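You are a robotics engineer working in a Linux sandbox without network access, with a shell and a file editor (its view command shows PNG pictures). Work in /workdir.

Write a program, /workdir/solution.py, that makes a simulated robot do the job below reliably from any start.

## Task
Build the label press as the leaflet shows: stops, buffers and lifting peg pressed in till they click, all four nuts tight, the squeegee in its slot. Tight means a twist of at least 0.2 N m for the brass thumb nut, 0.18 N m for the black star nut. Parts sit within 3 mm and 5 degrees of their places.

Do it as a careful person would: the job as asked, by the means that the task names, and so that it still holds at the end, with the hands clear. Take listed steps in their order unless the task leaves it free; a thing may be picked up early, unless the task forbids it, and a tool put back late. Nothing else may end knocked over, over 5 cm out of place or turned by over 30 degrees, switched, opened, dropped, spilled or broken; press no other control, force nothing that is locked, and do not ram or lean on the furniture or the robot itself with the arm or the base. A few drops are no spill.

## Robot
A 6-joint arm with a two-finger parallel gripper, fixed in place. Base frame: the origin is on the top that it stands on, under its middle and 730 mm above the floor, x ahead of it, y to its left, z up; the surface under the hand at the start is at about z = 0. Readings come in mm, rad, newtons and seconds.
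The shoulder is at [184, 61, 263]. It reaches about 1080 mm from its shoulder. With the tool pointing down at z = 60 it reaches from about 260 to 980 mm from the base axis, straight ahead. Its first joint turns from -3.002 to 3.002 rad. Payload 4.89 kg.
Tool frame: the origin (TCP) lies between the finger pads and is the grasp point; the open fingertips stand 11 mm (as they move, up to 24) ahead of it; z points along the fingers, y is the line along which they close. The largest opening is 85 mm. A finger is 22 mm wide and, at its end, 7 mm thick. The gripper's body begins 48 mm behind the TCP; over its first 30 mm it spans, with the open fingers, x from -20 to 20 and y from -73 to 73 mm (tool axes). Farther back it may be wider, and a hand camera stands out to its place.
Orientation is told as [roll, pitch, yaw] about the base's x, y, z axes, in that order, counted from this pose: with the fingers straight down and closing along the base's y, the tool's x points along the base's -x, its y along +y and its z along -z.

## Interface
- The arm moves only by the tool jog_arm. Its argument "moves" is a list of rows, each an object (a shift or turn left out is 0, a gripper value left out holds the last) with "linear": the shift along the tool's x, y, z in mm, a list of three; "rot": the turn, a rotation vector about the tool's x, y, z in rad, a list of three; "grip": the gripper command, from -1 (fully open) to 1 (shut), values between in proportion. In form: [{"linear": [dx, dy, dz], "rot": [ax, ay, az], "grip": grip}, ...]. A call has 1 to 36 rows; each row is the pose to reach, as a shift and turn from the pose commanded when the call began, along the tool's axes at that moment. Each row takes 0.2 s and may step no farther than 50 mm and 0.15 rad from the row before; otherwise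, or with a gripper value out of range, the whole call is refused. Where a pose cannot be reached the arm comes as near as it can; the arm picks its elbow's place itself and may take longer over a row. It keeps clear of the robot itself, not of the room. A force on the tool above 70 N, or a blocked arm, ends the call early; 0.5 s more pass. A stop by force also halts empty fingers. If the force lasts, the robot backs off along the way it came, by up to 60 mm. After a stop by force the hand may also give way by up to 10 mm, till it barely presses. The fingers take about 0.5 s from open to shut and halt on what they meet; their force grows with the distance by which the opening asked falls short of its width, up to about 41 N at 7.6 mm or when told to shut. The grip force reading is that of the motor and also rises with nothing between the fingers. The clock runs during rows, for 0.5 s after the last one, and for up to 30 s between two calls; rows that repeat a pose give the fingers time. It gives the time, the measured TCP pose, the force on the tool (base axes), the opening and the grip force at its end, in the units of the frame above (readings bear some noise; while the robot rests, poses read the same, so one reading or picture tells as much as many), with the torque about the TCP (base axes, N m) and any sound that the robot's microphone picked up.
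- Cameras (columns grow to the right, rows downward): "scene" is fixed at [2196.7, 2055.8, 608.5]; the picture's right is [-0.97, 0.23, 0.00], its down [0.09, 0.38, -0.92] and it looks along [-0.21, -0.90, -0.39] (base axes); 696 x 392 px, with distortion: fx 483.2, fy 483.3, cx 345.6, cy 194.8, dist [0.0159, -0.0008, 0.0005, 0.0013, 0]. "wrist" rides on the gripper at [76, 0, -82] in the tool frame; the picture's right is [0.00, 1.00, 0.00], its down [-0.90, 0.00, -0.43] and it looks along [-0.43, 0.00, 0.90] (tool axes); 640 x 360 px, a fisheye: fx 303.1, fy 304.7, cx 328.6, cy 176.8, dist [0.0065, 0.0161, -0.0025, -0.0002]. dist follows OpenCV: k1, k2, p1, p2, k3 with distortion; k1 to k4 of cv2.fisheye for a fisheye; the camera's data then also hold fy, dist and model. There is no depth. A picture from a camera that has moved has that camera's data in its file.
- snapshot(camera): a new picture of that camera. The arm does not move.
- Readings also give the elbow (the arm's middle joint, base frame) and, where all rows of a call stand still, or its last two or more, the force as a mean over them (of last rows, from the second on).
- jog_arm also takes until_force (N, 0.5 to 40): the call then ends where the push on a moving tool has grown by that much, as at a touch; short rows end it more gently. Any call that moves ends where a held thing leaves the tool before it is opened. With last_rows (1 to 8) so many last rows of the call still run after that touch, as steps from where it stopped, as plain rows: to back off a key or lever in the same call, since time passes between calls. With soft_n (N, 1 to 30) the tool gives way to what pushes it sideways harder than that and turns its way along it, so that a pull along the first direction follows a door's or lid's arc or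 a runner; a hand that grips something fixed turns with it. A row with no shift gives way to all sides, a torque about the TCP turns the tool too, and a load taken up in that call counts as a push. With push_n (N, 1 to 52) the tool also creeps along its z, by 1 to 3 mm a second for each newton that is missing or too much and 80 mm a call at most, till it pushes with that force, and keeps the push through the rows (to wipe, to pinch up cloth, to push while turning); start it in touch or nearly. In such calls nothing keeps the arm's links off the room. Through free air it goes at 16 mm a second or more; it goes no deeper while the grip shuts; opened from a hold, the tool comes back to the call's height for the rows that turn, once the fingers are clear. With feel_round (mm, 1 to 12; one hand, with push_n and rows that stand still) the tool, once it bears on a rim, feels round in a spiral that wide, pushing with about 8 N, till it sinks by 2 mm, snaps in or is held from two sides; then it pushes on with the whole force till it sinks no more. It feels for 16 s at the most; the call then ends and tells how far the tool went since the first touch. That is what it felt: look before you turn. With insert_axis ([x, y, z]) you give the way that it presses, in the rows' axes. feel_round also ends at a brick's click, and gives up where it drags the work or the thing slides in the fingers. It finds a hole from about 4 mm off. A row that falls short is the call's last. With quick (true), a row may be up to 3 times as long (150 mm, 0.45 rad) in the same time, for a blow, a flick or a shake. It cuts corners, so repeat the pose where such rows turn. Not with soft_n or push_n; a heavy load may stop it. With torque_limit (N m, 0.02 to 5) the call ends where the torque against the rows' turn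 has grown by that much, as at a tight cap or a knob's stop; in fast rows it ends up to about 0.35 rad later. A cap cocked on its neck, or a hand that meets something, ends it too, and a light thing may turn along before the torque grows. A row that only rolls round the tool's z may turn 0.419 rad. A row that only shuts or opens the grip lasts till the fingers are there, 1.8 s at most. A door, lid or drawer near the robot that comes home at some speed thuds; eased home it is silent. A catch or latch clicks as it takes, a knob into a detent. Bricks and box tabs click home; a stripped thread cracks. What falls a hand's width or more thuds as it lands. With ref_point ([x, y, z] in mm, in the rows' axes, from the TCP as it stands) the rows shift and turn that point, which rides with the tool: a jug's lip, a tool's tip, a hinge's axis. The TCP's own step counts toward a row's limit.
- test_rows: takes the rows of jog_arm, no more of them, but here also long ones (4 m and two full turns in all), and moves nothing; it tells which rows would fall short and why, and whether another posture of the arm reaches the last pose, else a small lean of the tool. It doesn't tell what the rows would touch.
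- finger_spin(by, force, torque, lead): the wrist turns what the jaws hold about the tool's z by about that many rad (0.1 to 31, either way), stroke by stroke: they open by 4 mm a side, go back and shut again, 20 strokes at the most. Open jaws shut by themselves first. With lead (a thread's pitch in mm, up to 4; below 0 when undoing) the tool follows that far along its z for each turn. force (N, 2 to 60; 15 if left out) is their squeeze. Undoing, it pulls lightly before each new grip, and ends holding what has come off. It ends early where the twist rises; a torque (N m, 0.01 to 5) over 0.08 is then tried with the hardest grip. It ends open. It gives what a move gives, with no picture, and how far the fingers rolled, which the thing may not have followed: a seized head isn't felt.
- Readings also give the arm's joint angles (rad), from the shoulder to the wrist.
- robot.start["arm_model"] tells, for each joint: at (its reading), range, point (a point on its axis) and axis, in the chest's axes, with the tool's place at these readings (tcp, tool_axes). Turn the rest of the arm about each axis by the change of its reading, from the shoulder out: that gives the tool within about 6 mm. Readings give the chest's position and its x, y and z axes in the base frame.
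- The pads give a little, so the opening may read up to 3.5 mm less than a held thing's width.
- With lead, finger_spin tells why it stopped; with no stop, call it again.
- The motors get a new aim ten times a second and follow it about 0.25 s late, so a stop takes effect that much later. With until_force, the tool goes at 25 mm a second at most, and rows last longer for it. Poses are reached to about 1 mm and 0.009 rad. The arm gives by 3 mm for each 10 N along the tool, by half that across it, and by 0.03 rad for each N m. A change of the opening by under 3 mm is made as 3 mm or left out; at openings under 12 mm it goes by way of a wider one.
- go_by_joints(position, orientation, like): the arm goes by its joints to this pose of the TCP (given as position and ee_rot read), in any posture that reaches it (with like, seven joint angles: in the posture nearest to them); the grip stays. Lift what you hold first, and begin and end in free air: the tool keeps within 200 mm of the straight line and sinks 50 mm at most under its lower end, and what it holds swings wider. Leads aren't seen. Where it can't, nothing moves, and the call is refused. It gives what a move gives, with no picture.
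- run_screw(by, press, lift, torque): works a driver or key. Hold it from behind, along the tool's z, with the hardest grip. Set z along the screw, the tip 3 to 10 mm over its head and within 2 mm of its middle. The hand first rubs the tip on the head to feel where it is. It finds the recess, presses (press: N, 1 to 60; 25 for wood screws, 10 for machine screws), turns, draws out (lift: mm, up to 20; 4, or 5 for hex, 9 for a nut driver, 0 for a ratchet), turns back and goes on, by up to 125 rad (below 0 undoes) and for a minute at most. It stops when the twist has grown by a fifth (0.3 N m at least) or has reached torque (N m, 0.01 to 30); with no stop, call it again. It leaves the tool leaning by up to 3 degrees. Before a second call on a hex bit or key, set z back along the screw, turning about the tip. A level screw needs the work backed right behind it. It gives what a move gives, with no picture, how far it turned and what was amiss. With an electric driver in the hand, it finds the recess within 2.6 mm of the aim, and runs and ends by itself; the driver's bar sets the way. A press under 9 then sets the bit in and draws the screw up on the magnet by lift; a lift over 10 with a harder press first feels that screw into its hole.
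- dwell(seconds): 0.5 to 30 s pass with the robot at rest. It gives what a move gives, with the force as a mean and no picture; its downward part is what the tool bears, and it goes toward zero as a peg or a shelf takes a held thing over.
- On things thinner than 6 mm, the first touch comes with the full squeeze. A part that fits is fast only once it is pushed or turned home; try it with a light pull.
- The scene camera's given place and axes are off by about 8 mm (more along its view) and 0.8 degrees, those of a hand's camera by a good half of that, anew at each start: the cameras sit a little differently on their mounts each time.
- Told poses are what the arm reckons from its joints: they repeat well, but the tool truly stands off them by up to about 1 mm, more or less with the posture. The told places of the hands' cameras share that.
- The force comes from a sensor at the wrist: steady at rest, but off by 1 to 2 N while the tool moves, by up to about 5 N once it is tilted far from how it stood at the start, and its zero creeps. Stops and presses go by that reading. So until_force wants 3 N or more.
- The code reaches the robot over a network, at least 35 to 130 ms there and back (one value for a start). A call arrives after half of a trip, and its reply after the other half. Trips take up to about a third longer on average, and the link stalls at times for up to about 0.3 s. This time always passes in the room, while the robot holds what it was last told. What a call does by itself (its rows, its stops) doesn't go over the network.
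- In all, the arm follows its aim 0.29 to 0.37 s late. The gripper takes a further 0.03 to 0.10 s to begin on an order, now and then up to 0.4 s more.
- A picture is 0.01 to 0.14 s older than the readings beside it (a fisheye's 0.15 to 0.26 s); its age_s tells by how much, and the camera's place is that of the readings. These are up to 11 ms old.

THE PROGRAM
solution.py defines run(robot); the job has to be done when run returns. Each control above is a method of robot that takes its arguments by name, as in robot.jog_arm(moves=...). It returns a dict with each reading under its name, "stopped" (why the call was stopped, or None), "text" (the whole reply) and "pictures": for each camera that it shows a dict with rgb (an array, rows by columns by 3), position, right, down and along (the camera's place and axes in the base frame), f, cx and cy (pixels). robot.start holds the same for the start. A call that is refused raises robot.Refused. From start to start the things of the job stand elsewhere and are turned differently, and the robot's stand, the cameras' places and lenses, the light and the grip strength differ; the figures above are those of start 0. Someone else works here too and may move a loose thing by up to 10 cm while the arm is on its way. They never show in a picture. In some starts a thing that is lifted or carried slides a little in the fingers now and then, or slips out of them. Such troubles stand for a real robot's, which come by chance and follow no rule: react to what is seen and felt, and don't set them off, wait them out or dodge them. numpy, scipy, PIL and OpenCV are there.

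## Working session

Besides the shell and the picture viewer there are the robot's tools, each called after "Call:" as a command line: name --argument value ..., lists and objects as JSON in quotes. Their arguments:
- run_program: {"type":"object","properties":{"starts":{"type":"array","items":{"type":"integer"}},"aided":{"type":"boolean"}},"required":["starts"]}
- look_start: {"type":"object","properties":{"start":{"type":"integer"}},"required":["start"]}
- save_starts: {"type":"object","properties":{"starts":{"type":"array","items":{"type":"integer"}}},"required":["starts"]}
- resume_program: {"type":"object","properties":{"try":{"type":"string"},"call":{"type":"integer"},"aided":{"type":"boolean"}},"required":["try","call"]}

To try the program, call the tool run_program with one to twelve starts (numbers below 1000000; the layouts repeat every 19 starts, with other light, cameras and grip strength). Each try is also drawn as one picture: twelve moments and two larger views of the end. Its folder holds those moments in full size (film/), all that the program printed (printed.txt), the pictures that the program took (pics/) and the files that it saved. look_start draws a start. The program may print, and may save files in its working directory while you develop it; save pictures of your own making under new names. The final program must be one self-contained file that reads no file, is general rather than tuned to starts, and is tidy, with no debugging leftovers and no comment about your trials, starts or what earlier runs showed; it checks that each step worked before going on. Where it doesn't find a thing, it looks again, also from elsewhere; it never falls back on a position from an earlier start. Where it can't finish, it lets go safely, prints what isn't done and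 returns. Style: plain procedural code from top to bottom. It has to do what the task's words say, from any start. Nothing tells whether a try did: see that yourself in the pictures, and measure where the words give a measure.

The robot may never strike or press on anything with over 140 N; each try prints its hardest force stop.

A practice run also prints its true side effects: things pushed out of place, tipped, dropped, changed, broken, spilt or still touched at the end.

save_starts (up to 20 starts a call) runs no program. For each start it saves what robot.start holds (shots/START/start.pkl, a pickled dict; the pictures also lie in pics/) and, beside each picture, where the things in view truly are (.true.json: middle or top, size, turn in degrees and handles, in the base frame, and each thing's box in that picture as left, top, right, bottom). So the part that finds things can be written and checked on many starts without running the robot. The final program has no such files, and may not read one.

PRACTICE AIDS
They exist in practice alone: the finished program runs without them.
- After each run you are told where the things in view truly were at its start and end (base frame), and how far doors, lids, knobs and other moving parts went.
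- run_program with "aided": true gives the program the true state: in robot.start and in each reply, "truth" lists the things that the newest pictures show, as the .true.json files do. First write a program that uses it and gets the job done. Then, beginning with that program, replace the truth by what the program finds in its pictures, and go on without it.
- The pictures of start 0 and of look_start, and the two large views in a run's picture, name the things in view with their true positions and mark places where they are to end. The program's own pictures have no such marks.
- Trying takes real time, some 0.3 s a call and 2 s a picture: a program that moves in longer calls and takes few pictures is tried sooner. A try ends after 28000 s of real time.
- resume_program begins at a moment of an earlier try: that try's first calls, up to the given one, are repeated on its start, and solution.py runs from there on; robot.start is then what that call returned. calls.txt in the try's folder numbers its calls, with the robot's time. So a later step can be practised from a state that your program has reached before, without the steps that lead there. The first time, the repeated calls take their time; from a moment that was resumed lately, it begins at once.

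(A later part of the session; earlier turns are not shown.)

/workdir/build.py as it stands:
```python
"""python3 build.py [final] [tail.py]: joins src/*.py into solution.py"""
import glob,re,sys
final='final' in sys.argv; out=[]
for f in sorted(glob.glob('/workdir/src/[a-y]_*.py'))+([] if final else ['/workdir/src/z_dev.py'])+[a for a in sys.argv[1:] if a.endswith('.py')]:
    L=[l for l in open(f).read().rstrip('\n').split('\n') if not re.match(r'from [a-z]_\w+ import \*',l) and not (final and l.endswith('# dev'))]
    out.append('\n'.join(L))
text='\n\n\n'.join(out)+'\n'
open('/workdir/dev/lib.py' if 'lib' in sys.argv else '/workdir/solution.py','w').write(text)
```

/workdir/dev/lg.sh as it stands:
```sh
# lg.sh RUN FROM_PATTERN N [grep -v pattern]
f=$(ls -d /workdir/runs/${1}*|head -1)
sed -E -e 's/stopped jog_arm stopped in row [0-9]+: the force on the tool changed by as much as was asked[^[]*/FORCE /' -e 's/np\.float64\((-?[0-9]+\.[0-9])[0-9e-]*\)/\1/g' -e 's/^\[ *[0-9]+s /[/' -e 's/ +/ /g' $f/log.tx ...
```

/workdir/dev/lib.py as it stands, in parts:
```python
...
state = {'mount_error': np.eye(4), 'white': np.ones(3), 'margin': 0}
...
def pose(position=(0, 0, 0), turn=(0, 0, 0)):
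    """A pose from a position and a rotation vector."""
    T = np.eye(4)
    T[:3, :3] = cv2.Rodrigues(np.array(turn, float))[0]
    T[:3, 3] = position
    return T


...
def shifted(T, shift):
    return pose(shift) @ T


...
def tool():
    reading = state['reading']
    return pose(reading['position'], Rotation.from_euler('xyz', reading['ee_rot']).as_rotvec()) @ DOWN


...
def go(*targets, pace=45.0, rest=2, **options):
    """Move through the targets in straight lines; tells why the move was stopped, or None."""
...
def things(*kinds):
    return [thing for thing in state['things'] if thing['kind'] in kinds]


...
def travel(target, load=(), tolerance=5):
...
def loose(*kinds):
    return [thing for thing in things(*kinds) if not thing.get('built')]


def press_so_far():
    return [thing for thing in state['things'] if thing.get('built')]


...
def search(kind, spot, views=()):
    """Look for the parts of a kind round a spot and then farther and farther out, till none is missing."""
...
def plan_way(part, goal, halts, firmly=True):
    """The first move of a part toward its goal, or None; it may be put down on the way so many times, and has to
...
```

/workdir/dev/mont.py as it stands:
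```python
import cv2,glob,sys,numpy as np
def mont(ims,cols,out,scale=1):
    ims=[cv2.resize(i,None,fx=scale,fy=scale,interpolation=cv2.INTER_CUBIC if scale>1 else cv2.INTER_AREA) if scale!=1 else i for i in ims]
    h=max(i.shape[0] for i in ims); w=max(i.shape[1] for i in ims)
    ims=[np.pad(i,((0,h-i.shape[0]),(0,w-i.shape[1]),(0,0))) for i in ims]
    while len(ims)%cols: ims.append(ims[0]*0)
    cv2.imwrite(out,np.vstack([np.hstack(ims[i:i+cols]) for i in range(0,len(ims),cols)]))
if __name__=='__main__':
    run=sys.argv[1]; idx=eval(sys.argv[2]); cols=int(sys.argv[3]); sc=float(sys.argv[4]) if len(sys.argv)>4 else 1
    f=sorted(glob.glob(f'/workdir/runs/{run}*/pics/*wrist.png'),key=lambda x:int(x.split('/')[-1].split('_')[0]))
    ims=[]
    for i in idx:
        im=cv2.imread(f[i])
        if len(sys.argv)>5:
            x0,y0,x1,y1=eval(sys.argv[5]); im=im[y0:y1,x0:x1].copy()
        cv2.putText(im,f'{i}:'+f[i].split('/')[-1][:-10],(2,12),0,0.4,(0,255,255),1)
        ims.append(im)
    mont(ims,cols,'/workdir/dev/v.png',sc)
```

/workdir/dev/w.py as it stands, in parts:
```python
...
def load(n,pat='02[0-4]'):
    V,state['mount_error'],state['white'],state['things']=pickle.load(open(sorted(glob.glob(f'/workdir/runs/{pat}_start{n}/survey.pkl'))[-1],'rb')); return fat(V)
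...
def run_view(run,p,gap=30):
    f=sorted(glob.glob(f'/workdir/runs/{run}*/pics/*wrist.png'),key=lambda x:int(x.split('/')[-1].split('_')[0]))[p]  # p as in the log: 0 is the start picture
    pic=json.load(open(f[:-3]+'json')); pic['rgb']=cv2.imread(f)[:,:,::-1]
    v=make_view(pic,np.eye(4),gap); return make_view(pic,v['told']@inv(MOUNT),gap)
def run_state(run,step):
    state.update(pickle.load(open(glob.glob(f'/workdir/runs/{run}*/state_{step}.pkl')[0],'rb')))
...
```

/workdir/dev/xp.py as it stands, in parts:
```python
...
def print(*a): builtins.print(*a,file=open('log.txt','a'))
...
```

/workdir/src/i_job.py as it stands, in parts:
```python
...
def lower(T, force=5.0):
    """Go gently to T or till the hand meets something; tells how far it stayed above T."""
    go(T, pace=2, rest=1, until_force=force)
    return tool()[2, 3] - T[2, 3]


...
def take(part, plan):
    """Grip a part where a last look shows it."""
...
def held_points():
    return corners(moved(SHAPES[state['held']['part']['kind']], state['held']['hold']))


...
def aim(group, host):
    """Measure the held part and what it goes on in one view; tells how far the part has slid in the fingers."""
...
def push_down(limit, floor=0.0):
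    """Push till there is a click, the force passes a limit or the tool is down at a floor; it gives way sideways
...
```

Call:
run_program --starts '[106,111,112,113,118,127]'

```text
start 106: the program ran to its end; ended at 1491 s after 486 calls; force stops 0; side effects: none; picture: runs/052_start106/film.png
truly, at the start (base frame, mm): press base middle [442.0, -339.0, 26.0], turned 90.0 degrees; blue shim middle [417.0, -129.0, 20.0], turned 90.0 degrees; white bearing block middle [338.0, -83.0, 16.0], turned -139.0 degrees; keeper plate middle [417.0, -9.0, 21.0], turned 90.0 degrees; blue shim middle [417.0, -69.0, 20.0], turned 90.0 degrees; white bearing block middle [333.0, 61.0, 16.0], turned 0.0 degrees; keeper plate middle [417.0, 51.0, 21.0], turned 90.0 degrees; hinge bar middle [525.0, -646.0, 31.0], turned 86.0 degrees; label screen middle [359.0, -731.0, 18.0], turned -88.0 degrees; orange clamp strip middle [623.0, -624.0, 16.0], turned -80.0 degrees; small squeegee middle [335.0, -557.0, 38.0], turned 102.0 degrees; red lay stop middle [562.0, -149.0, 22.0], turned 90.0 degrees; red lay stop middle [562.0, -105.0, 22.0], turned 90.0 degrees; red lay stop middle [562.0, -61.0, 22.0], turned 90.0 degrees; black buffer middle [562.0, -17.0, 23.0], turned 90.0 degrees; black buffer middle [562.0, 27.0, 23.0], turned 90.0 degrees
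truly, at the end (base frame, mm): press base middle [441.0, -337.0, 26.0], turned 89.0 degrees; blue shim middle [345.0, -438.0, 17.0], turned 90.0 degrees; white bearing block middle [347.0, -236.0, 26.0], turned -90.0 degrees; keeper plate middle [345.0, -437.0, 38.0], turned 89.0 degrees; blue shim middle [348.0, -235.0, 17.0], turned 89.0 degrees; white bearing block middle [346.0, -438.0, 26.0], turned -90.0 degrees; keeper plate middle [347.0, -235.0, 38.0], turned 89.0 degrees; hinge bar middle [364.0, -337.0, 41.0], turned 90.0 degrees; label screen middle [461.0, -337.0, 36.0], turned 90.0 degrees; orange clamp strip middle [377.0, -337.0, 49.0], turned -90.0 degrees; small squeegee middle [508.0, -232.0, 43.0], turned 90.0 degrees; brass thumb nut middle [323.0, -437.0, 50.0], turned 69.0 degrees; brass thumb nut middle [326.0, -235.0, 50.0], turned -106.0 degrees; black star nut middle [378.0, -292.0, 61.0], turned 43.0 degrees; black star nut middle [377.0, -382.0, 61.0], turned -44.0 degrees; yellow lifting peg middle [545.0, -338.0, 52.0], turned 53.0 degrees
The press is built.

start 111: the program ran to its end; ended at 1794 s after 633 calls; force stops 0; side effects: none; picture: runs/052_start111/film.png
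truly, at the start (base frame, mm): press base middle [442.0, -439.0, 26.0], turned 90.0 degrees; blue shim middle [417.0, -229.0, 19.0], turned 90.0 degrees; white bearing block middle [313.0, -264.0, 16.0], turned -113.0 degrees; keeper plate middle [417.0, -109.0, 21.0], turned 90.0 degrees; blue shim middle [417.0, -169.0, 19.0], turned 90.0 degrees; white bearing block middle [343.0, -28.0, 16.0], turned -15.0 degrees; keeper plate middle [417.0, -49.0, 21.0], turned 90.0 degrees; hinge bar middle [524.0, -739.0, 31.0], turned 90.0 degrees; label screen middle [325.0, -782.0, 18.0], turned 97.0 degrees; orange clamp strip middle [609.0, -599.0, 12.0], turned 87.0 degrees; small squeegee middle [362.0, -634.0, 38.0], turned 90.0 degrees; red lay stop middle [402.0, -12.0, 16.0], turned -78.0 degrees; black buffer middle [533.0, -73.0, 18.0], turned 143.0 degrees; brass thumb nut middle [483.0, -243.0, 17.0], turned 19.0 degrees; brass thumb nut middle [330.0, -116.0, 17.0], turned 82.0 degrees; black star nut middle [500.0, -109.0, 17.0], turned 90.0 degrees
truly, at the end (base frame, mm): press base middle [442.0, -437.0, 26.0], turned 89.0 degrees; white bearing block middle [348.0, -335.0, 26.0], turned -91.0 degrees; keeper plate middle [349.0, -335.0, 37.0], turned 89.0 degrees; white bearing block middle [345.0, -538.0, 26.0], turned -91.0 degrees; keeper plate middle [346.0, -537.0, 37.0], turned 89.0 degrees; hinge bar middle [365.0, -436.0, 41.0], turned 89.0 degrees; label screen middle [462.0, -437.0, 36.0], turned 90.0 degrees; orange clamp strip middle [378.0, -437.0, 49.0], turned 90.0 degrees; small squeegee middle [507.0, -331.0, 43.0], turned 89.0 degrees; brass thumb nut middle [326.0, -335.0, 49.0], turned -100.0 degrees; black star nut middle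 [379.0, -392.0, 61.0], turned 1.0 degrees; black star nut middle [377.0, -482.0, 61.0], turned 27.0 degrees; yellow lifting peg middle [545.0, -437.0, 52.0], turned 131.0 degrees; press leaflet middle [156.0, -469.0, 133.0], turned 87.0 degrees; screen board middle [442.0, -739.0, 11.0], turned 90.0 degrees; fittings board middle [442.0, -139.0, 10.0], turned 90.0 degrees
truly, parts that move: white proof box left lid wing turns from 90 (shut) to 0 (open) degrees: 0 at the start, 0 to 0 on the way, 0 at the end
thumb nut: the fingers did not get the thumb nut
The press is built.

start 112: the program ran to its end; ended at 1648 s after 545 calls; force stops 0; side effects: none; picture: runs/052_start112/film.png
truly, at the start (base frame, mm): press base middle [391.0, -389.0, 26.0], turned 90.0 degrees; blue shim middle [361.0, -181.0, 20.0], turned 93.0 degrees; white bearing block middle [274.0, -215.0, 16.0], turned 114.0 degrees; keeper plate middle [356.0, -61.0, 21.0], turned 93.0 degrees; blue shim middle [359.0, -121.0, 20.0], turned 93.0 degrees; white bearing block middle [268.0, -40.0, 16.0], turned -177.0 degrees; keeper plate middle [354.0, -1.0, 21.0], turned 93.0 degrees; hinge bar middle [474.0, -688.0, 31.0], turned 90.0 degrees; label screen middle [306.0, -813.0, 18.0], turned -23.0 degrees; orange clamp strip middle [573.0, -586.0, 10.0], turned -91.0 degrees; small squeegee middle [373.0, -630.0, 38.0], turned -135.0 degrees; red lay stop middle [506.0, -150.0, 22.0], turned -14.0 degrees; red lay stop middle [474.0, -72.0, 16.0], turned -91.0 degrees; red lay stop middle [503.0, -107.0, 22.0], turned 93.0 degrees; black buffer middle [502.0, -62.0, 23.0], turned 93.0 degrees; black buffer middle [500.0, -18.0, 23.0], turned 93.0 degrees
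truly, at the end (base frame, mm): press base middle [391.0, -387.0, 26.0], turned 89.0 degrees; blue shim middle [294.0, -487.0, 17.0], turned 89.0 degrees; white bearing block middle [297.0, -285.0, 26.0], turned 89.0 degrees; keeper plate middle [297.0, -285.0, 38.0], turned 89.0 degrees; blue shim middle [297.0, -285.0, 17.0], turned 89.0 degrees; white bearing block middle [294.0, -487.0, 26.0], turned 89.0 degrees; keeper plate middle [295.0, -487.0, 38.0], turned 90.0 degrees; hinge bar middle [313.0, -386.0, 41.0], turned 89.0 degrees; label screen middle [410.0, -387.0, 36.0], turned 89.0 degrees; orange clamp strip middle [326.0, -386.0, 49.0], turned -91.0 degrees; small squeegee middle [456.0, -280.0, 43.0], turned -90.0 degrees; brass thumb nut middle [273.0, -487.0, 50.0], turned 62.0 degrees; brass thumb nut middle [275.0, -285.0, 50.0], turned -120.0 degrees; black star nut middle [326.0, -431.0, 61.0], turned -15.0 degrees; black star nut middle [327.0, -341.0, 61.0], turned 93.0 degrees; yellow lifting peg middle [494.0, -388.0, 52.0], turned 60.0 degrees
truly, parts that move: white proof box lid turns from 90 (shut) to 0 (open) degrees: 0 at the start, 0 to 0 on the way, 0 at the end; white proof box left lid wing turns from 90 (shut) to 0 (open) degrees: 0 at the start, 0 to 0 on the way, 0 at the end
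block: the block is not where it was
strip: the strip is not where it was put
The press is built.

start 113: the program ran to its end; ended at 2049 s after 762 calls; force stops 0; side effects: lp lift on the floor; picture: runs/052_start113/film.png
truly, at the start (base frame, mm): press base middle [442.0, -339.0, 26.0], turned 90.0 degrees; blue shim middle [417.0, -129.0, 20.0], turned 90.0 degrees; white bearing block middle [317.0, -64.0, 16.0], turned -5.0 degrees; keeper plate middle [417.0, -9.0, 21.0], turned 90.0 degrees; blue shim middle [417.0, -69.0, 20.0], turned 90.0 degrees; white bearing block middle [330.0, 16.0, 16.0], turned 180.0 degrees; keeper plate middle [417.0, 51.0, 21.0], turned 90.0 degrees; hinge bar middle [529.0, -669.0, 31.0], turned 87.0 degrees; label screen middle [354.0, -728.0, 18.0], turned -116.0 degrees; orange clamp strip middle [596.0, -672.0, 21.0], turned 87.0 degrees; small squeegee middle [371.0, -557.0, 38.0], turned 87.0 degrees; red lay stop middle [524.0, -155.0, 16.0], turned -3.0 degrees; red lay stop middle [562.0, -105.0, 22.0], turned 90.0 degrees; red lay stop middle [562.0, -61.0, 22.0], turned 90.0 degrees; black buffer middle [562.0, -17.0, 23.0], turned 90.0 degrees; black buffer middle [562.0, 27.0, 23.0], turned 90.0 degrees
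truly, at the end (base frame, mm): press base middle [442.0, -338.0, 26.0], turned 89.0 degrees; blue shim middle [346.0, -438.0, 17.0], turned 89.0 degrees; white bearing block middle [346.0, -438.0, 26.0], turned 90.0 degrees; keeper plate middle [347.0, -236.0, 38.0], turned 90.0 degrees; white bearing block middle [347.0, -236.0, 26.0], turned 90.0 degrees; keeper plate middle [346.0, -437.0, 38.0], turned 89.0 degrees; hinge bar middle [364.0, -335.0, 41.0], turned 90.0 degrees; label screen middle [461.0, -336.0, 36.0], turned 90.0 degrees; orange clamp strip middle [378.0, -335.0, 49.0], turned 90.0 degrees; small squeegee middle [371.0, -557.0, 38.0], turned 87.0 degrees; black buffer middle [545.0, -399.0, 16.0], turned 43.0 degrees; black star nut middle [377.0, -380.0, 61.0], turned 46.0 degrees; black star nut middle [378.0, -290.0, 61.0], turned -3.0 degrees; screen board middle [446.0, -665.0, 12.0], turned 87.0 degrees
truly, parts that move: white proof box left lid wing turns from 90 (shut) to 0 (open) degrees: 0 at the start, 0 to 0 on the way, 0 at the end; white proof box left side turns from 90 (shut) to 0 (open) degrees: 0 at the start, 0 to 0 on the way, 0 at the end; white proof box left front ear turns from 90 (shut) to 0 (open) degrees: -0 at the start, -0 to -0 on the way, -0 at the end; white proof box front wall turns from 90 (shut) to 0 (open) degrees: -0 at the start, -0 to -0 on the way, -0 at the end; white proof box left back ear turns from 90 (shut) to 0 (open) degrees: 0 at the start, 0 to 0 on the way, 0 at the end
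block: the fingers did not get down beside the block
lifting peg: the lifting peg slipped out of the fingers
lifting peg: the lifting peg is not where it was put
lifting peg: the lifting peg did not click
lifting peg: the lifting peg is not where it was put
Not done: lifting peg, squeegee

start 118: the program ran to its end; ended at 1654 s after 603 calls; force stops 0; side effects: none; picture: runs/052_start118/film.png
truly, at the start (base frame, mm): press base middle [442.0, -439.0, 26.0], turned 90.0 degrees; blue shim middle [417.0, -229.0, 20.0], turned 90.0 degrees; white bearing block middle [330.0, -194.0, 16.0], turned 180.0 degrees; keeper plate middle [417.0, -109.0, 21.0], turned 90.0 degrees; blue shim middle [417.0, -169.0, 20.0], turned 90.0 degrees; white bearing block middle [330.0, -84.0, 16.0], turned 180.0 degrees; keeper plate middle [417.0, -49.0, 21.0], turned 90.0 degrees; hinge bar middle [539.0, -860.0, 31.0], turned 83.0 degrees; label screen middle [361.0, -849.0, 18.0], turned 109.0 degrees; orange clamp strip middle [626.0, -730.0, 11.0], turned -105.0 degrees; small squeegee middle [371.0, -656.0, 38.0], turned 88.0 degrees; red lay stop middle [493.0, -199.0, 16.0], turned -61.0 degrees; red lay stop middle [475.0, -160.0, 16.0], turned 105.0 degrees; red lay stop middle [341.0, -263.0, 16.0], turned 170.0 degrees; black buffer middle [524.0, -72.0, 18.0], turned 164.0 degrees; black buffer middle [562.0, -73.0, 23.0], turned 90.0 degrees
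truly, at the end (base frame, mm): press base middle [442.0, -438.0, 26.0], turned 89.0 degrees; blue shim middle [346.0, -538.0, 16.0], turned 90.0 degrees; white bearing block middle [346.0, -538.0, 26.0], turned -90.0 degrees; keeper plate middle [347.0, -336.0, 38.0], turned 89.0 degrees; blue shim middle [348.0, -335.0, 16.0], turned 90.0 degrees; white bearing block middle [348.0, -336.0, 26.0], turned -90.0 degrees; keeper plate middle [346.0, -537.0, 38.0], turned 90.0 degrees; hinge bar middle [364.0, -436.0, 41.0], turned 90.0 degrees; label screen middle [462.0, -436.0, 36.0], turned 90.0 degrees; orange clamp strip middle [377.0, -435.0, 49.0], turned -90.0 degrees; small squeegee middle [507.0, -331.0, 43.0], turned 89.0 degrees; brass thumb nut middle [324.0, -537.0, 50.0], turned 87.0 degrees; brass thumb nut middle [326.0, -335.0, 50.0], turned -56.0 degrees; black star nut middle [378.0, -481.0, 61.0], turned 61.0 degrees; black star nut middle [378.0, -391.0, 61.0], turned 34.0 degrees; yellow lifting peg middle [546.0, -437.0, 52.0], turned 54.0 degrees
truly, parts that move: white proof box left lid wing turns from 90 (shut) to 0 (open) degrees: 0 at the start, 0 to 0 on the way, 0 at the end; white proof box lid flap turns from 90 (shut) to 0 (open) degrees: 0 at the start, 0 to 0 on the way, 0 at the end
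The press is built.

start 127: the program ran to its end; ended at 1634 s after 559 calls; force stops 0; side effects: none; picture: runs/052_start127/film.png
truly, at the start (base frame, mm): press base middle [442.0, -439.0, 26.0], turned 90.0 degrees; blue shim middle [411.0, -227.0, 20.0], turned 89.0 degrees; white bearing block middle [325.0, -190.0, 16.0], turned 179.0 degrees; keeper plate middle [414.0, -107.0, 21.0], turned 89.0 degrees; blue shim middle [413.0, -167.0, 20.0], turned 89.0 degrees; white bearing block middle [328.0, -80.0, 16.0], turned 179.0 degrees; keeper plate middle [415.0, -47.0, 21.0], turned 89.0 degrees; hinge bar middle [522.0, -762.0, 31.0], turned 91.0 degrees; label screen middle [350.0, -839.0, 18.0], turned -57.0 degrees; orange clamp strip middle [589.0, -761.0, 21.0], turned 91.0 degrees; small squeegee middle [381.0, -685.0, 38.0], turned 96.0 degrees; red lay stop middle [526.0, -265.0, 16.0], turned 95.0 degrees; red lay stop middle [557.0, -206.0, 22.0], turned 89.0 degrees; red lay stop middle [475.0, -195.0, 16.0], turned 110.0 degrees; black buffer middle [559.0, -118.0, 23.0], turned 89.0 degrees; black buffer middle [357.0, -12.0, 18.0], turned 103.0 degrees
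truly, at the end (base frame, mm): press base middle [441.0, -437.0, 26.0], turned 89.0 degrees; white bearing block middle [345.0, -538.0, 26.0], turned -91.0 degrees; keeper plate middle [348.0, -335.0, 38.0], turned 90.0 degrees; white bearing block middle [348.0, -335.0, 26.0], turned 89.0 degrees; keeper plate middle [345.0, -537.0, 38.0], turned 89.0 degrees; hinge bar middle [364.0, -437.0, 41.0], turned 89.0 degrees; label screen middle [462.0, -437.0, 36.0], turned 90.0 degrees; orange clamp strip middle [378.0, -437.0, 49.0], turned -91.0 degrees; small squeegee middle [507.0, -331.0, 43.0], turned 89.0 degrees; brass thumb nut middle [325.0, -335.0, 50.0], turned 134.0 degrees; black star nut middle [377.0, -482.0, 61.0], turned -2.0 degrees; black star nut middle [378.0, -392.0, 61.0], turned 63.0 degrees; yellow lifting peg middle [546.0, -439.0, 53.0], turned 45.0 degrees; press leaflet middle [120.0, -377.0, 133.0], turned 80.0 degrees; fittings board middle [438.0, -137.0, 11.0], turned 89.0 degrees; screen board middle [439.0, -764.0, 12.0], turned 91.0 degrees
truly, parts that move: white proof box left side turns from 90 (shut) to 0 (open) degrees: 0 at the start, 0 to 0 on the way, 0 at the end; white proof box left lid wing turns from 90 (shut) to 0 (open) degrees: 0 at the start, 0 to 0 on the way, 0 at the end; white proof box lid flap turns from 90 (shut) to 0 (open) degrees: 0 at the start, 0 to 0 on the way, 0 at the end; white proof box lid turns from 90 (shut) to 0 (open) degrees: 0 at the start, 0 to 0 on the way, 0 at the end; white proof box back wall turns from 90 (shut) to 0 (open) degrees: -0 at the start, -0 to -0 on the way, -0 at the end
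stop: the stop slipped out of the fingers
The press is built.
```

```bash
cd /workdir; bash dev/lg.sh 052_start113 "STEP 18" 75 "refit" | grep -v "search.*\[\]$" | cut -c1-170
```

```text
[c473 p100] STEP 18 ('lifting peg', 'screen', (84, 0, 18))
[c473 p100] plan lifting peg [ 474.1 -159.6 20. ] yaw 1 tilt 90 score 0.65 sh 0.69 ('goal', 22.0, -0.0)
[c477 p101] measure lifting peg [ 0.53 0.8 -0.02] [-0.32 2.61 14.42] 0.74 0.76 0.95
[c479 p101] pick short -0.33 [-0.4, -0.1, 0.9]
[c480 p101] gap 21.7 22.0 [-0.2, 0.0, 1.1]
[c484 p102] measure lifting peg [ 0.15 0.25 -0.05] [-0.14 0.24 0. ] 0.73 0.86 0.72
[c486 p102] FORCE [563.0, -345.6, 77.5] [3.4, -1.0, 1.7]
[c486 p102] fit_in 0 (0, 0) left 7.44 depth -0.7 [3.4, -1.0, 1.7] [0.1, 0.34, 0.11]
[c487 p102] felt [-7.66 3.37 6.24] [4.2, -7.0, 7.3]
[c487 p102] press [0. 0. 0.] [ 556. -342.1 76.3] False
[c488 p102] press [-0.1 0.8 5.4] [ 556. -342. 76.2] False
[c489 p102] press [-1.7 1.3 10.9] [ 555.7 -341.7 75.8] False
[c490 p102] press [-6.5 4.5 15.5] [ 554.1 -340.9 74.5] False
[c491 p102] press [-9.3 4.9 19.4] [ 552.5 -340. 73.6] False
[c492 p102] press [-4. 5.4 13.5] [ 552.3 -338.6 69.9] False
[c493 p102] press [-3.2 3.8 17.9] [ 552.4 -338.5 69.9] False
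[c494 p102] press [-1.1 3.5 23.1] [ 552.7 -338.6 69.7] False
[c495 p102] press [-1.7 1.2 28.1] [ 552.9 -338.7 69.6] False
[c496 p102] press [ 0.5 1.2 32.1] [ 553.4 -338.8 68.7] False
[c497 p102] MISHAP the lifting peg slipped out of the fingers
[c507 p106] measure lifting peg [-0.94 0.1 -0.09] [-0.3 -9.61 -0.24] 0.01 0.07 0.02
[c507 p106] search lifting peg [ 534. -330.64] 56.0 ['lifting peg [ 499. -310.4 34. ] yaw -0 tilt 180 score 0.48 sh 0.60']
[c507 p106] plan lifting peg [ 499. -310.4 34. ] yaw -0 tilt 180 score 0.48 sh 0.60 (array([ 480., -636., 20.]), 22.0, 1.1)
[c511 p107] measure lifting peg [-3.18 -0.15 0.13] [-8.21 -5.74 0.07] 0.5 0.57 0.77
[c513 p107] pick short 0.39 [3.5, -1.1, 1.8]
[c514 p107] gap 21.7 22.0 [3.3, -1.3, 1.5]
[c521 p108] measure lifting peg [ 2.9 -0.18 0.01] [-1.48 -0.06 6.79] 0.62 0.71 0.76
[c521 p108] plan lifting peg [ 482.3 -618.5 20. ] yaw -87 tilt 90 score 0.48 sh 0.60 ('goal', 22.0, -0.0)
[c526 p109] measure lifting peg [ 0.06 -1.54 0.06] [5.15 0.2 4.28] 0.66 0.68 0.93
[c528 p109] pick short 0.1 [0.6, -1.1, 1.9]
[c529 p109] gap 21.7 22.0 [0.5, -1.0, 2.3]
[c533 p110] measure lifting peg [ 0.13 0.74 -0.25] [-0.51 0.51 -0. ] 0.62 0.71 0.76
[c535 p110] FORCE [566.2, -336.8, 75.3] [3.0, -1.0, 3.1]
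[c535 p110] fit_in 0 (0, 0) left 7.24 depth -0.7 [3.0, -1.0, 3.1] [0.11, 0.12, -0.17]
[c536 p110] felt [-4.89 -0.63 5.84] [2.6, 2.2, 9.2]
[c536 p110] press [0. 0. 0.] [ 561.7 -337.1 73.9] False
[c537 p110] press [-0.8 0. 4.9] [ 561.6 -337. 73.9] False
[c538 p110] press [-1. 0.4 9.8] [ 561.8 -337. 73.4] False
[c539 p110] press [-1.8 0.6 13.1] [ 561.9 -337.3 72.9] False
[c540 p110] press [-0.5 0.7 18.2] [ 562. -337.3 72.5] False
[c541 p110] press [-1.7 -1.3 22. ] [ 562.1 -337.2 72.4] False
[c542 p110] press [-2. 0.5 28. ] [ 562.2 -337.3 72.2] False
[c543 p110] press [ 0.1 0.5 33.3] [ 562.2 -337.5 71.9] False
[c547 p111] measure lifting peg [-0.13 0.02 1.37] [-0.44 -2.87 -0.01] 0.01 0.06 0.01
[c547 p111] measure lifting peg [-0.19 -0.29 5.92] [ 159.83 -108.44 -0.57] 0.12 0.32 0.15
[c547 p111] MISHAP the lifting peg is not where it was put
[c556 p115] measure lifting peg [-0.31 -1.94 1.06] [22.49 4.86 0.08] 0.03 0.21 0.02
[c564 p119] search lifting peg [ 545.07 -338.12] 161.0 ['lifting peg [ 512.5 -338.4 41.1] yaw 19 tilt 92 score 0.46 sh 0.60']
[c576 p125] board fittings board [442. -39. 4.5] yaw 0 tilt 0 score 0.99 sh 0.00
[c576 p125] plan lifting peg [ 512.5 -338.4 41.1] yaw 19 tilt 92 score 0.46 sh 0.60 ('goal', 22.0, -0.0)
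[c579 p126] measure lifting peg [-0.4 -1.45 -0. ] [ -0.31 0.96 -71.33] 0.43 0.49 0.76
[c581 p126] pick short -0.18 [-1.3, 0.7, 1.3]
[c582 p126] gap 21.7 22.0 [-1.3, 0.9, 1.4]
[c586 p127] measure lifting peg [0.66 0.03 0.38] [-0.07 -0.54 -0. ] 0.33 0.42 0.64
[c588 p127] FORCE [535.4, -325.1, 82.7] [-0.7, 0.6, 2.8]
[c588 p127] fit_in 0 (0, 0) left 10.28 depth -0.7 [-0.7, 0.6, 2.8] [0.05, -0.11, -0.02]
[c589 p127] stopped jog_arm stopped in row 2: it sank and bears again, or is held from two sides; the commanded pose is now the measured one [538.1, -327.0, 76.3] [-0.9, 
[c589 p127] felt [ 2.28 -1.45 3.88] [-0.9, 0.5, 1.9]
[c589 p127] press [0. 0. 0.] [ 538.1 -327. 76.3] False
[c590 p127] press [-0.5 0.1 4.8] [ 538.1 -327. 76.3] False
[c591 p127] press [ 0.9 -1.1 8.6] [ 538.5 -327.4 75.4] False
[c592 p127] press [ 1.8 -3.2 9.9] [ 539.1 -328.1 74.4] False
[c593 p127] press [ 2.5 -3.9 10.7] [ 539.8 -328.9 73. ] False
[c594 p127] press [ 2.2 -4.2 11.7] [ 540.2 -329.5 71.7] False
[c595 p127] press [ 0.6 -2.7 16. ] [ 540.1 -329.5 71.6] False
[c596 p127] press [ 3.5 -3.2 17.2] [ 540.7 -331. 70. ] False
[c597 p127] press [ 0.8 -2.1 23.3] [ 540.9 -331.1 69.6] False
[c598 p127] press [ 0.4 -1.7 26. ] [ 540.9 -331.1 69.5] False
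[c599 p127] press [ 0.1 -1.4 30.6] [ 540.9 -330.8 69.6] False
[c600 p127] press [ 0.1 2.2 35.6] [ 540.9 -330.8 69.5] False
[c604 p128] measure lifting peg [0.1 0.1 0.67] [-1.82 -0.2 -0.01] 0.25 0.31 0.61
[c607 p128] FORCE [544.9, -338.2, 91.4] [1.9, -0.9, 1.3]
[c607 p128] press [0. 0. 0.] [ 544.9 -338.2 91.4] False
[c608 p128] press [ 0.1 -0.4 3. ] [ 545.3 -338.7 91.2] False
```

```bash
cd /workdir; bash dev/lg.sh 052_start113 "STEP 18" 140 "refit" | tail -n +76 | grep -v "search.*\[\]$" | cut -c1-150 | head -42; grep -n "refit" runs/052_start113/log.txt | awk -F'p' '{print}' | grep "p10[0-2]\]\|p110\]\|p127\]" | cut -c1-120; cd dev; cat > y8.py <<'E'
from w import *
run_state('052_start113',18)
ims=[]
for p in (102,110,111,127,128,129):
    v=run_view('052_start113',p,22); ims.append(cv2.resize(np.uint8(v['rgb'][140:280,240:420,::-1]),None,fx=2,fy=2,interpolation=cv2.INTER_CUBIC))
cv2.imwrite('v.png',np.vstack([np.hstack(ims[:3]),np.hstack(ims[3:])]))
E
python3 y8.py
```

```text
[c609 p128] press [ 0. -0.7 6.9] [ 545.4 -338.5 91. ] False
[c610 p128] press [ 1. -1.3 11. ] [ 546.4 -339.1 90.7] False
[c611 p128] press [ 1.4 -2.2 13.1] [ 546.4 -339.9 90.5] False
[c612 p128] press [ 1.4 -1.4 17.5] [ 547. -341. 90.2] False
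[c613 p128] press [ 1.5 -1.1 22.5] [ 547.5 -340.9 90.2] False
[c614 p128] press [ 0.2 -0.2 27. ] [ 547.6 -341. 90.1] False
[c615 p128] press [-0.4 0.3 32.2] [ 547.8 -341.3 90.1] False
[c616 p128] press [-0.2 0.6 36.3] [ 548.6 -342. 90. ] False
[c617 p128] press [-0.7 0.1 40.7] [ 548.6 -342. 89.9] False
[c618 p128] press [-1.9 0.8 45.1] [ 548.9 -342.3 89.8] False
[c619 p128] press [-0.5 1.8 47.5] [ 548.8 -342.4 89.8] False
[c620 p128] press [-1.6 2.9 52.2] [ 548.8 -342.4 89.7] False
[c622 p128] MISHAP the lifting peg did not click
[c631 p132] measure lifting peg [-1.23 -1.16 1.14] [ 11.46 -14.61 0.1 ] 0.12 0.35 0.12
[c631 p132] search lifting peg [ 545.13 -337.74] 56.0 ['lifting peg [ 552.5 -346.3 60.9] yaw -53 tilt 66 score 0.45 sh 0.65']
[c631 p132] plan lifting peg [ 552.5 -346.3 60.9] yaw -53 tilt 66 score 0.45 sh 0.65 ('goal', 22.0, -0.0)
[c634 p133] measure lifting peg [-0.06 0.49 -0.01] [-1.47 -0.59 14.77] 0.61 0.63 0.95
[c636 p133] pick short -0.77 [2.7, -1.3, 0.2]
[c637 p133] gap 21.7 22.0 [2.4, -1.4, 0.1]
[c641 p134] measure lifting peg [-0.49 -0.48 0.06] [-0.1 0.1 -0. ] 0.32 0.37 0.74
[c643 p134] FORCE [540.3, -332.7, 84.1] [-0.3, -0.4, 3.2]
[c643 p134] fit_in 0 (0, 0) left 9.02 depth -0.7 [-0.3, -0.4, 3.2] [0.05, -0.09, 0.0]
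[c644 p134] stopped jog_arm stopped in row 2: it sank and bears again, or is held from two sides; the commanded pose is now the measured one [543.3, -
[c644 p134] felt [ 3. -0.99 8.02] [-0.1, -1.9, 2.9]
[c646 p135] measure lifting peg [-0.28 0.51 -0.35] [-0.17 0.14 -0. ] 0.4 0.47 0.73
[c648 p135] FORCE [541.3, -331.4, 84.3] [-0.4, -0.2, 2.0]
[c648 p135] fit_in 1 (0, 0) left 8.82 depth -0.7 [-0.4, -0.2, 2.0] [0.06, -0.1, -0.01]
[c649 p135] stopped jog_arm stopped in row 2: it sank and bears again, or is held from two sides; the commanded pose is now the measured one [545.7, -
[c649 p135] felt [ 4.69 -4.87 6.22] [-0.5, -1.1, 2.3]
[c649 p135] press [0. 0. 0.] [ 545.7 -336. 81.7] False
[c650 p135] press [-0.3 0.2 4.1] [ 545.7 -336.1 81.7] False
[c651 p135] press [-0.7 0.8 8.2] [ 545.8 -336.2 81.4] False
[c652 p135] press [ 1.1 -1.8 11.9] [ 545.9 -336.8 80.3] False
[c653 p135] press [ 2.2 -3.2 13.2] [ 546.6 -337.6 79.5] False
[c654 p135] press [ 2.8 -4. 7.9] [ 547. -338. 75.6] False
[c655 p135] press [ 0.2 -1.7 13.7] [ 547. -337.9 75.6] False
[c656 p135] press [ 0. -1.2 18.1] [ 547. -338. 75.5] False
[c657 p135] press [ 3.2 -2.3 19.5] [ 548.3 -339.6 74.3] False
[c658 p135] press [ 3.7 -6.3 20.1] [ 549. -340.8 72.6] False
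[c659 p135] press [ 4.5 -6.2 21.2] [ 549.6 -341.6 71. ] False
[c663 p136] measure lifting peg [-0.01 -0. -0.22] [-0.06 -0.31 0. ] 0.0 0.05 0
[c663 p136] measure lifting peg [ 0.09 -0.02 3.05] [-31.43 20.89 0.56] 0.0 0.11 0
331:[2656s c473 p100]    refit base 14 [ 0.61 -0.07  0.01] [ 0.4  -0.61  1.39] 0.67
332:[2656s c473 p100]    refit screen 4 [-0.1   1.55 -0.  ] [-0.    0.   -0.19] 0.91
339:[2681s c484 p102]    refit base 14 [ 0.02 -0.63 -0.38] [-1.29 -0.51 -4.3 ] 0.84
340:[2681s c484 p102]    refit screen 5 [-0.33  0.57  0.  ] [ 0.01 -0.    3.59] 0.82
341:[2681s c484 p102]    refit screen 1 [-0.02 -0.17  0.  ] [ 0.   -0.    1.28] 0.88
370:[2866s c533 p110]    refit base 14 [ 0.11 -0.03  0.19] [-0.78 -0.07  0.77] 0.79
371:[2866s c533 p110]    refit screen 5 [-0.49 -0.1   0.  ] [ 0.   -0.01  0.48] 0.85
372:[2866s c533 p110]    refit screen 1 [-0.11 -0.11  0.  ] [ 0.   -0.    0.83] 0.9
400:[3062s c586 p127]    refit base 14 [0.63 0.26 0.22] [-0.07 -0.07 -4.6 ] 0.87
401:[3063s c586 p127]    refit screen 5 [-0.11 -0.3   0.  ] [ 0.   -0.01  0.3 ] 0.69
402:[3063s c586 p127]    refit screen 1 [-0.01 -0.08  0.  ] [ 0.   -0.01  0.48] 0.74
```

View /workdir/dev/v.png

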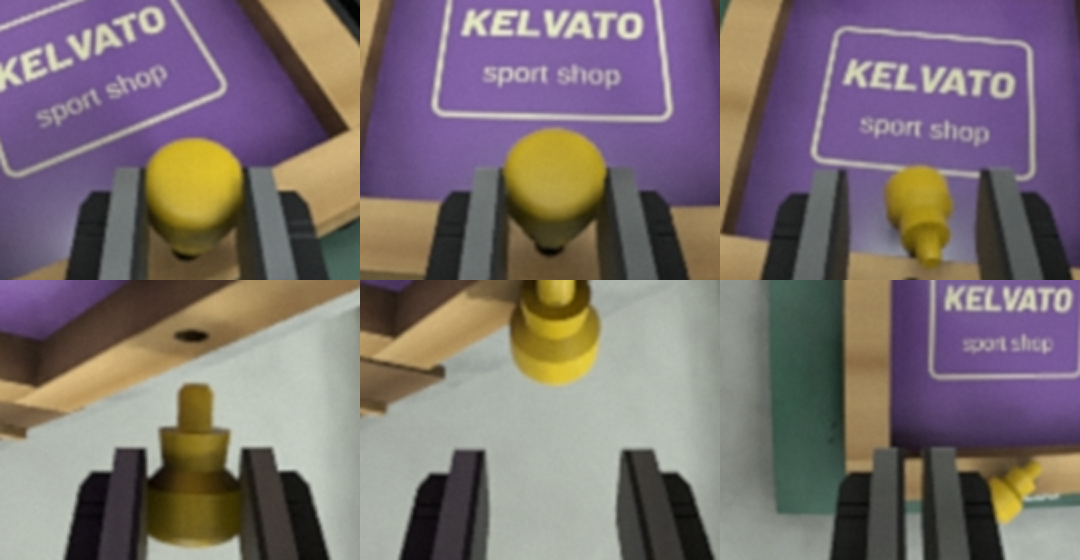

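```bash
cd /workdir/dev; cat > y9.py <<'E'
import glob,re,json,numpy as np
rows=[]
for f in sorted(glob.glob('/workdir/runs/0[345]*/log.txt')):
    run=f.split('/')[-2]
    if int(run[:3])<33: continue
    s=open(f).read()
    if 'STEP 18' not in s: continue
    s=s[s.index('STEP 18'):]; s=s[:s.index('STEP 19')] if 'STEP 19' in s else s
    plans=re.findall(r"plan lifting peg .*? tilt (\d+) .*? \((.{6})",s)
    m=re.search(r"p(\d+)\]\s+fit_in 0 .*?left ([-\d.]+)",s)
    if not m: continue
    pics=sorted(glob.glob(f[:-7]+'pics/*wrist.json'),key=lambda x:int(x.split('/')[-1].split('_')[0]))
    j=json.load(open(pics[int(m.group(1))])); z=0.9*np.array(j['along'])-0.43*np.array(j['down']); lean=np.degrees(np.arccos(-z[2]/np.linalg.norm(z)))
    felt=re.findall(r'felt \[(.*?)\]',s); felt=[np.round([float(x) for x in t.split()],1).tolist() for t in felt[:1]]
    rows.append((round(lean),run,''.join(('U' if int(t)<20 else 'L')+('g' if 'goal' in g else 'h') for t,g in plans),m.group(2),felt,s.count('fit_in'),s.count('MISHAP')))
ups=[r for r in rows if r[0]<20]
print('axial',len(ups),'mishaps',[r for r in ups if r[-1]],'retries',[r[5] for r in ups if r[5]>1],'left',np.percentile([float(r[3]) for r in ups],[0,25,50,75,100]),'felt',[r[4] for r in ups if r[4]])
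for r in sorted(rows):
    if r[0]>=20: print(*r)
E
python3 y9.py
```

```text
axial 36 mishaps [(0, '033_start65', 'Ug', '8.96', [[-0.9, 0.4, 4.6]], 1, 1), (0, '033_start66', 'UgUg', '9.6', [[-2.5, -0.3, 7.6]], 19, 1), (0, '040_start89', 'UgUg', '7.52', [[-0.4, 1.9, 6.5]], 1, 1)] retries [19, 2] left [ 5.5     7.4875  8.35    9.185  11.5   ] felt [[[-0.9, 0.4, 4.6]], [[-2.5, -0.3, 7.6]], [[-0.0, 0.8, 4.7]], [[1.4, 0.4, 5.0]], [[1.1, 1.6, 6.2]], [[-0.9, -2.8, 3.8]], [[-2.1, -2.0, 4.0]], [[-0.0, 1.5, 5.0]], [[-0.7, 2.5, 3.8]], [[-0.2, 3.4, 3.4]], [[0.8, 0.9, 5.6]], [[0.5, 1.6, 3.7]], [[-0.2, -2.8, 4.8]], [[-0.4, 1.9, 6.5]], [[-1.3, 2.1, 7.1]], [[0.4, 1.0, 5.0]], [[0.2, -1.4, 7.7]], [[-2.1, -0.3, 4.5]], [[0.9, 1.7, 4.4]], [[-0.8, -1.9, 3.7]], [[1.0, 1.0, 4.6]], [[0.1, 0.7, 4.2]], [[-1.2, -1.8, 5.5]], [[-0.4, 1.2, 2.4]], [[-2.1, -1.0, 4.9]], [[0.8, 1.0, 4.8]], [[-1.4, -2.2, 7.4]], [[-0.8, -2.5, 6.8]], [[0.5, 0.8, 4.1]], [[-0.8, -2.7, 7.2]]]
30 033_start69 Lg 6.69 [[0.1, -2.5, 4.5]] 1 0
30 040_start88 Lg 8.32 [[-3.8, 3.2, 6.1]] 1 0
30 048_start107 Lg 7.97 [[-0.6, -2.1, 5.0]] 1 0
44 042_start92 Lg 7.23 [[0.3, -0.9, 5.1]] 1 0
45 034_start71 LgLg 12.52 [[-1.3, -3.7, 5.0]] 19 1
45 034_start73 Lg 6.98 [[-1.1, -0.5, 4.7]] 1 0
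45 041_start90 Lg 9.22 [[1.6, -2.1, 7.3]] 1 0
45 041_start92 Lg 5.72 [] 1 0
45 052_start111 Lg 7.65 [[-0.6, 0.2, 4.4]] 1 0
59 034_start83 LhLg 6.33 [] 1 0
60 034_start72 LgUg 11.23 [[1.6, -5.0, 4.3]] 2 1
60 034_start75 Lg 7.36 [[-0.2, 1.7, 4.4]] 1 0
60 036_start71 LhLg 5.55 [] 1 1
60 036_start72 Lg 7.3 [[-0.2, 0.7, 3.8]] 1 0
60 036_start77 Lg 7.57 [[1.1, 3.0, 4.4]] 1 1
60 039_start76 Lg 5.55 [] 1 0
60 041_start91 Lg 6.03 [] 1 0
60 041_start94 Lg 8.51 [[-0.5, -1.0, 2.6]] 1 0
60 042_start95 Lg 8.08 [[1.1, 0.1, 4.0]] 1 0
60 042_start96 Lg 8.45 [[-1.0, -0.9, 3.2]] 1 0
60 048_start109 Lg 6.85 [[-0.6, -1.4, 3.4]] 1 0
60 049_start115 Lg 8.83 [[0.5, 1.7, 6.9]] 1 0
60 049_start148 Lg 6.37 [] 1 0
60 050_start102 LhLg 8.4 [[1.0, -1.1, 5.3]] 1 0
60 050_start114 Lg 7.87 [[0.6, 2.1, 3.9]] 1 0
60 052_start113 LgLhLgLgLg 7.44 [[-7.7, 3.4, 6.2]] 5 4
```

```bash
cd /workdir; cat build.py; cat src/z_dev.py; cut -c1-160 dev/tail.py | head -20; ls dev/*.py | tr '\n' ' ' | cut -c1-900; bash dev/lg.sh 040_start89 "STEP 18" 40 "refit\|press " | cut -c1-150 | head -16
```

```text
"""python3 build.py [final] [tail.py]: joins src/*.py into solution.py"""
import glob,re,sys
final='final' in sys.argv; out=[]
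for f in sorted(glob.glob('/workdir/src/[a-y]_*.py'))+([] if final else ['/workdir/src/z_dev.py'])+[a for a in sys.argv[1:] if a.endswith('.py')]:
    L=[l for l in open(f).read().rstrip('\n').split('\n') if not re.match(r'from [a-z]_\w+ import \*',l) and not (final and l.endswith('# dev'))]
    out.append('\n'.join(L))
text='\n\n\n'.join(out)+'\n'
open('/workdir/dev/lib.py' if 'lib' in sys.argv else '/workdir/solution.py','w').write(text)
import builtins, pickle, time
np.set_printoptions(precision=2, suppress=True, linewidth=200)
T0 = time.time()
def note(*a):
    a = [round(float(x), 2) if isinstance(x, (float, np.floating)) else x for x in a]
    builtins.print(f"[{time.time()-T0:4.0f}s c{state.get('calls',0)} p{state.get('pics',0)}]", *a, file=open('log.txt', 'a') if 'robot' in state else None)
def describe(t):
    T = t['pose']
    return f"{t['kind']} {middle(t).round(1)} yaw {np.degrees(yaw_of(T)):.0f} tilt {np.degrees(np.arccos(np.clip(T[2,2],-1,1))):.0f} score {t['score']:.2f} sh {t.get('share',0):.2f}"
def slim(V): return [dict({k: v[k] for k in ('told', 'tool', 'fingers', 'lens')}, rgb=v['rgb'].astype(np.uint8)) for v in V]
def fat(V): return [dict(v, rgb=v['rgb'].astype(np.float32)) for v in V]
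def save(step):
    pickle.dump({k: state[k] for k in ('things', 'mount_error', 'white', 'table', 'calls', 'pics')}, open(f'state_{step}.pkl', 'wb'))

FIRST = 18
ALL_STEPS, STEPS = STEPS, STEPS[FIRST:]
_save = save
def save(step): _save(step + FIRST)
def survey():
    state.update(pickle.loads(b'\x80\x04\x95\x9d\x17\x00\x00\x00\x00\x00\x00}\x94(\x8c\x06things\x94]\x94(}\x94(\x8c\x04kind\x94\x8c\x04base\x94\x8c\x04pose\x94
dev/ba1.py dev/ba2.py dev/cal.py dev/cam.py dev/d2.py dev/dv.py dev/e1.py dev/e10.py dev/e11.py dev/e2.py dev/e3.py dev/e4.py dev/e5.py dev/e6.py dev/e7.py dev/e8.py dev/e9.py dev/ed.py dev/g1.py dev/g2.py dev/g3.py dev/g4.py dev/gt.py dev/lib.py dev/lib0.py dev/m1.py dev/m2.py dev/m3.py dev/m4.py dev/mk.py dev/mont.py dev/mot.py dev/n1.py dev/n10.py dev/n2.py dev/n3.py dev/n4.py dev/n5.py dev/n6.py dev/n7.py dev/n8.py dev/n9.py dev/o1.py dev/o2.py dev/o3.py dev/o4.py dev/p1.py dev/p2.py dev/p3.py dev/p4.py dev/p5.py dev/p6.py dev/p7.py dev/pics.py dev/q1.py dev/q10.py dev/q11.py dev/q12.py dev/q13.py dev/q14.py dev/q15.py dev/q16.py dev/q17.py dev/q18.py dev/q19.py dev/q2.py dev/q20.py dev/q21.py dev/q22.py dev/q3.py dev/q4.py dev/q5.py dev/q6.py dev/q7.py dev/q8.py dev/q9.py dev/r1.py dev/reg.py dev/regb.py dev/s1.py dev/s2.py dev/s3.py dev/shapes.py dev/sol_dev_050.py dev/solution_036
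[c1449 p408] STEP 18 ('lifting peg', 'screen', (84, 0, 18))
[c1449 p408] plan lifting peg [554. -30.7 38.7] yaw -0 tilt 0 score 0.67 sh 0.69 ('goal', 0.4, 22.0, -0.0)
[c1453 p409] measure lifting peg [ 0.38 -1.1 0. ] [ 0.33 -1.93 0. ] 0.28 0.49 0.32
[c1453 p409] MISHAP the lifting peg is not where it was
[c1463 p413] measure lifting peg [-1.59 -0.47 0.01] [ 1.93 -15.98 0.07] 0.31 0.39 0.6
[c1463 p413] search lifting peg [554.03 -30.7 ] 56.0 ['lifting peg [550.1 -30.8 36.6] yaw -0 tilt 1 score 0.41 sh 0.77']
[c1463 p413] plan lifting peg [550.1 -30.8 36.6] yaw -0 tilt 1 score 0.41 sh 0.77 ('goal', 0.4, 22.0, -0.0)
[c1467 p414] measure lifting peg [-0.66 1.09 -0. ] [-0.17 -0.8 -0.15] 0.89 0.93 0.91
[c1469 p414] pick short -0.91 [1.3, -0.7, 0.1]
[c1470 p414] gap 21.6 22.0 [1.1, -0.8, 0.1]
[c1474 p415] measure lifting peg [-1.54 -1.19 0. ] [ 1.36 -0.37 -0. ] 0.54 0.59 0.85
[c1476 p415] FORCE [544.7, -434.6, 87.8] [0.5, -1.1, 1.4]
[c1476 p415] fit_in 0 (0, 0) left 7.52 depth -0.7 [0.5, -1.1, 1.4] [0.16, 0.16, 0.0]
[c1477 p415] stopped jog_arm stopped in row 2: it sank and bears again, or is held from two sides; the commanded pose is now the measured one [544.5, 
[c1477 p415] felt [-0.38 1.89 6.52] [0.5, -1.0, 2.3]
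[c1488 p416] measure lifting peg [ 0.19 0.34 -1.63] [-8.07 4.28 -0.03] 0.68 0.73 0.86
```

```bash
cd /workdir; cat > dev/mkexp.py <<'E'
import sys,pickle,subprocess
run,body=sys.argv[1],open(sys.argv[2]).read()
data=open(f'/workdir/runs/{run}/state_18.pkl','rb').read()
open('/workdir/dev/tail.py','w').write(f'DATA = {data!r}\n'+body)
subprocess.run('cd /workdir; python3 build.py dev/tail.py',shell=True)
E
cat > dev/exp1.txt <<'E'
def run(robot):
    import os
    state.update(robot=robot, reading=robot.start, margin=0); state.update(pickle.loads(DATA))
    rng = np.random.default_rng(int.from_bytes(os.urandom(4), 'little'))
    host, part = things('screen')[0], loose('lifting peg')[0]
    goal = host['pose'] @ pose((84, 0, 18))
    plan = plan_way(part, goal, 0)
    take(part, plan)
    held, entry = state['held'], 9.5
    on_host = inv(host['pose']) @ held['place'] @ held['turn']
    over = lambda h, aside=(0, 0): shifted(host['pose'] @ on_host @ inv(held['hold']), (*aside, h))
    left = lambda: tool()[2, 3] - over(0)[2, 3]
    travel(over(entry + 14), held_points())
    aim(press_so_far(), host)
    a = rng.uniform(0, 6.28); aside = RADIUS * np.array([np.cos(a), np.sin(a)])
    go(over(entry + 2, aside), pace=6, until_force=10)
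    lower(over(-0.7, aside))
    l0 = left(); state['clicked'] = False
    push_down(32, over(-4)[2, 3])
    t = [x for x in robot.snapshot(camera='wrist')['truth'] if 'lifting' in x['name']]
    print('TRIAL aside', aside, 'x axis', tool()[:3, 0], 'touch', round(l0, 1), 'end', tool()[:3, 3] - over(0)[:3, 3], state['clicked'], state['reading']['finger_gap'], [(x['centre'], x['tilt']) for x in t])
RADIUS = 0.5
E
python3 dev/mkexp.py 052_start113 dev/exp1.txt
```

```text
(no output)
```

Call:
resume_program --try "052_start113" --call 473 --aided true

```text
start 113: the program ran to its end; ended at 1558 s after 22 calls; force stops 0; side effects: lp lift is still touched; picture: runs/053_start113/film.png
truly, at the start (base frame, mm): press base middle [442.0, -339.0, 26.0], turned 90.0 degrees; blue shim middle [417.0, -129.0, 20.0], turned 90.0 degrees; white bearing block middle [317.0, -64.0, 16.0], turned -5.0 degrees; keeper plate middle [417.0, -9.0, 21.0], turned 90.0 degrees; blue shim middle [417.0, -69.0, 20.0], turned 90.0 degrees; white bearing block middle [330.0, 16.0, 16.0], turned 180.0 degrees; keeper plate middle [417.0, 51.0, 21.0], turned 90.0 degrees; hinge bar middle [529.0, -669.0, 31.0], turned 87.0 degrees; label screen middle [354.0, -728.0, 18.0], turned -116.0 degrees; orange clamp strip middle [596.0, -672.0, 21.0], turned 87.0 degrees; small squeegee middle [371.0, -557.0, 38.0], turned 87.0 degrees; red lay stop middle [524.0, -155.0, 16.0], turned -3.0 degrees; red lay stop middle [562.0, -105.0, 22.0], turned 90.0 degrees; red lay stop middle [562.0, -61.0, 22.0], turned 90.0 degrees; black buffer middle [562.0, -17.0, 23.0], turned 90.0 degrees; black buffer middle [562.0, 27.0, 23.0], turned 90.0 degrees
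truly, at the end (base frame, mm): press base middle [442.0, -338.0, 26.0], turned 89.0 degrees; blue shim middle [346.0, -438.0, 17.0], turned 89.0 degrees; white bearing block middle [346.0, -438.0, 26.0], turned 89.0 degrees; keeper plate middle [347.0, -236.0, 38.0], turned 90.0 degrees; white bearing block middle [347.0, -236.0, 26.0], turned 90.0 degrees; keeper plate middle [346.0, -437.0, 38.0], turned 89.0 degrees; hinge bar middle [364.0, -335.0, 41.0], turned 90.0 degrees; label screen middle [461.0, -336.0, 36.0], turned 90.0 degrees; orange clamp strip middle [378.0, -335.0, 49.0], turned 90.0 degrees; small squeegee middle [371.0, -557.0, 38.0], turned 87.0 degrees; brass thumb nut middle [324.0, -438.0, 50.0], turned 38.0 degrees; brass thumb nut middle [326.0, -236.0, 50.0], turned 48.0 degrees; black star nut middle [377.0, -380.0, 61.0], turned 46.0 degrees; black star nut middle [378.0, -290.0, 61.0], turned -3.0 degrees; yellow lifting peg middle [545.0, -336.0, 52.0], turned 3.0 degrees; fittings board middle [442.0, -39.0, 11.0], turned 90.0 degrees
truly, parts that move: white proof box left front ear turns from 90 (shut) to 0 (open) degrees: -0 at the start, -0 to -0 on the way, -0 at the end; white proof box front wall turns from 90 (shut) to 0 (open) degrees: -0 at the start, -0 to -0 on the way, -0 at the end
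TRIAL aside [-0.33  0.38] x axis [-0.46  0.21  0.87] touch 7.5 end [-0.35  0.34 -0.82] True 21.7 [([545.0, -336.0, 52.0], 2)]
```

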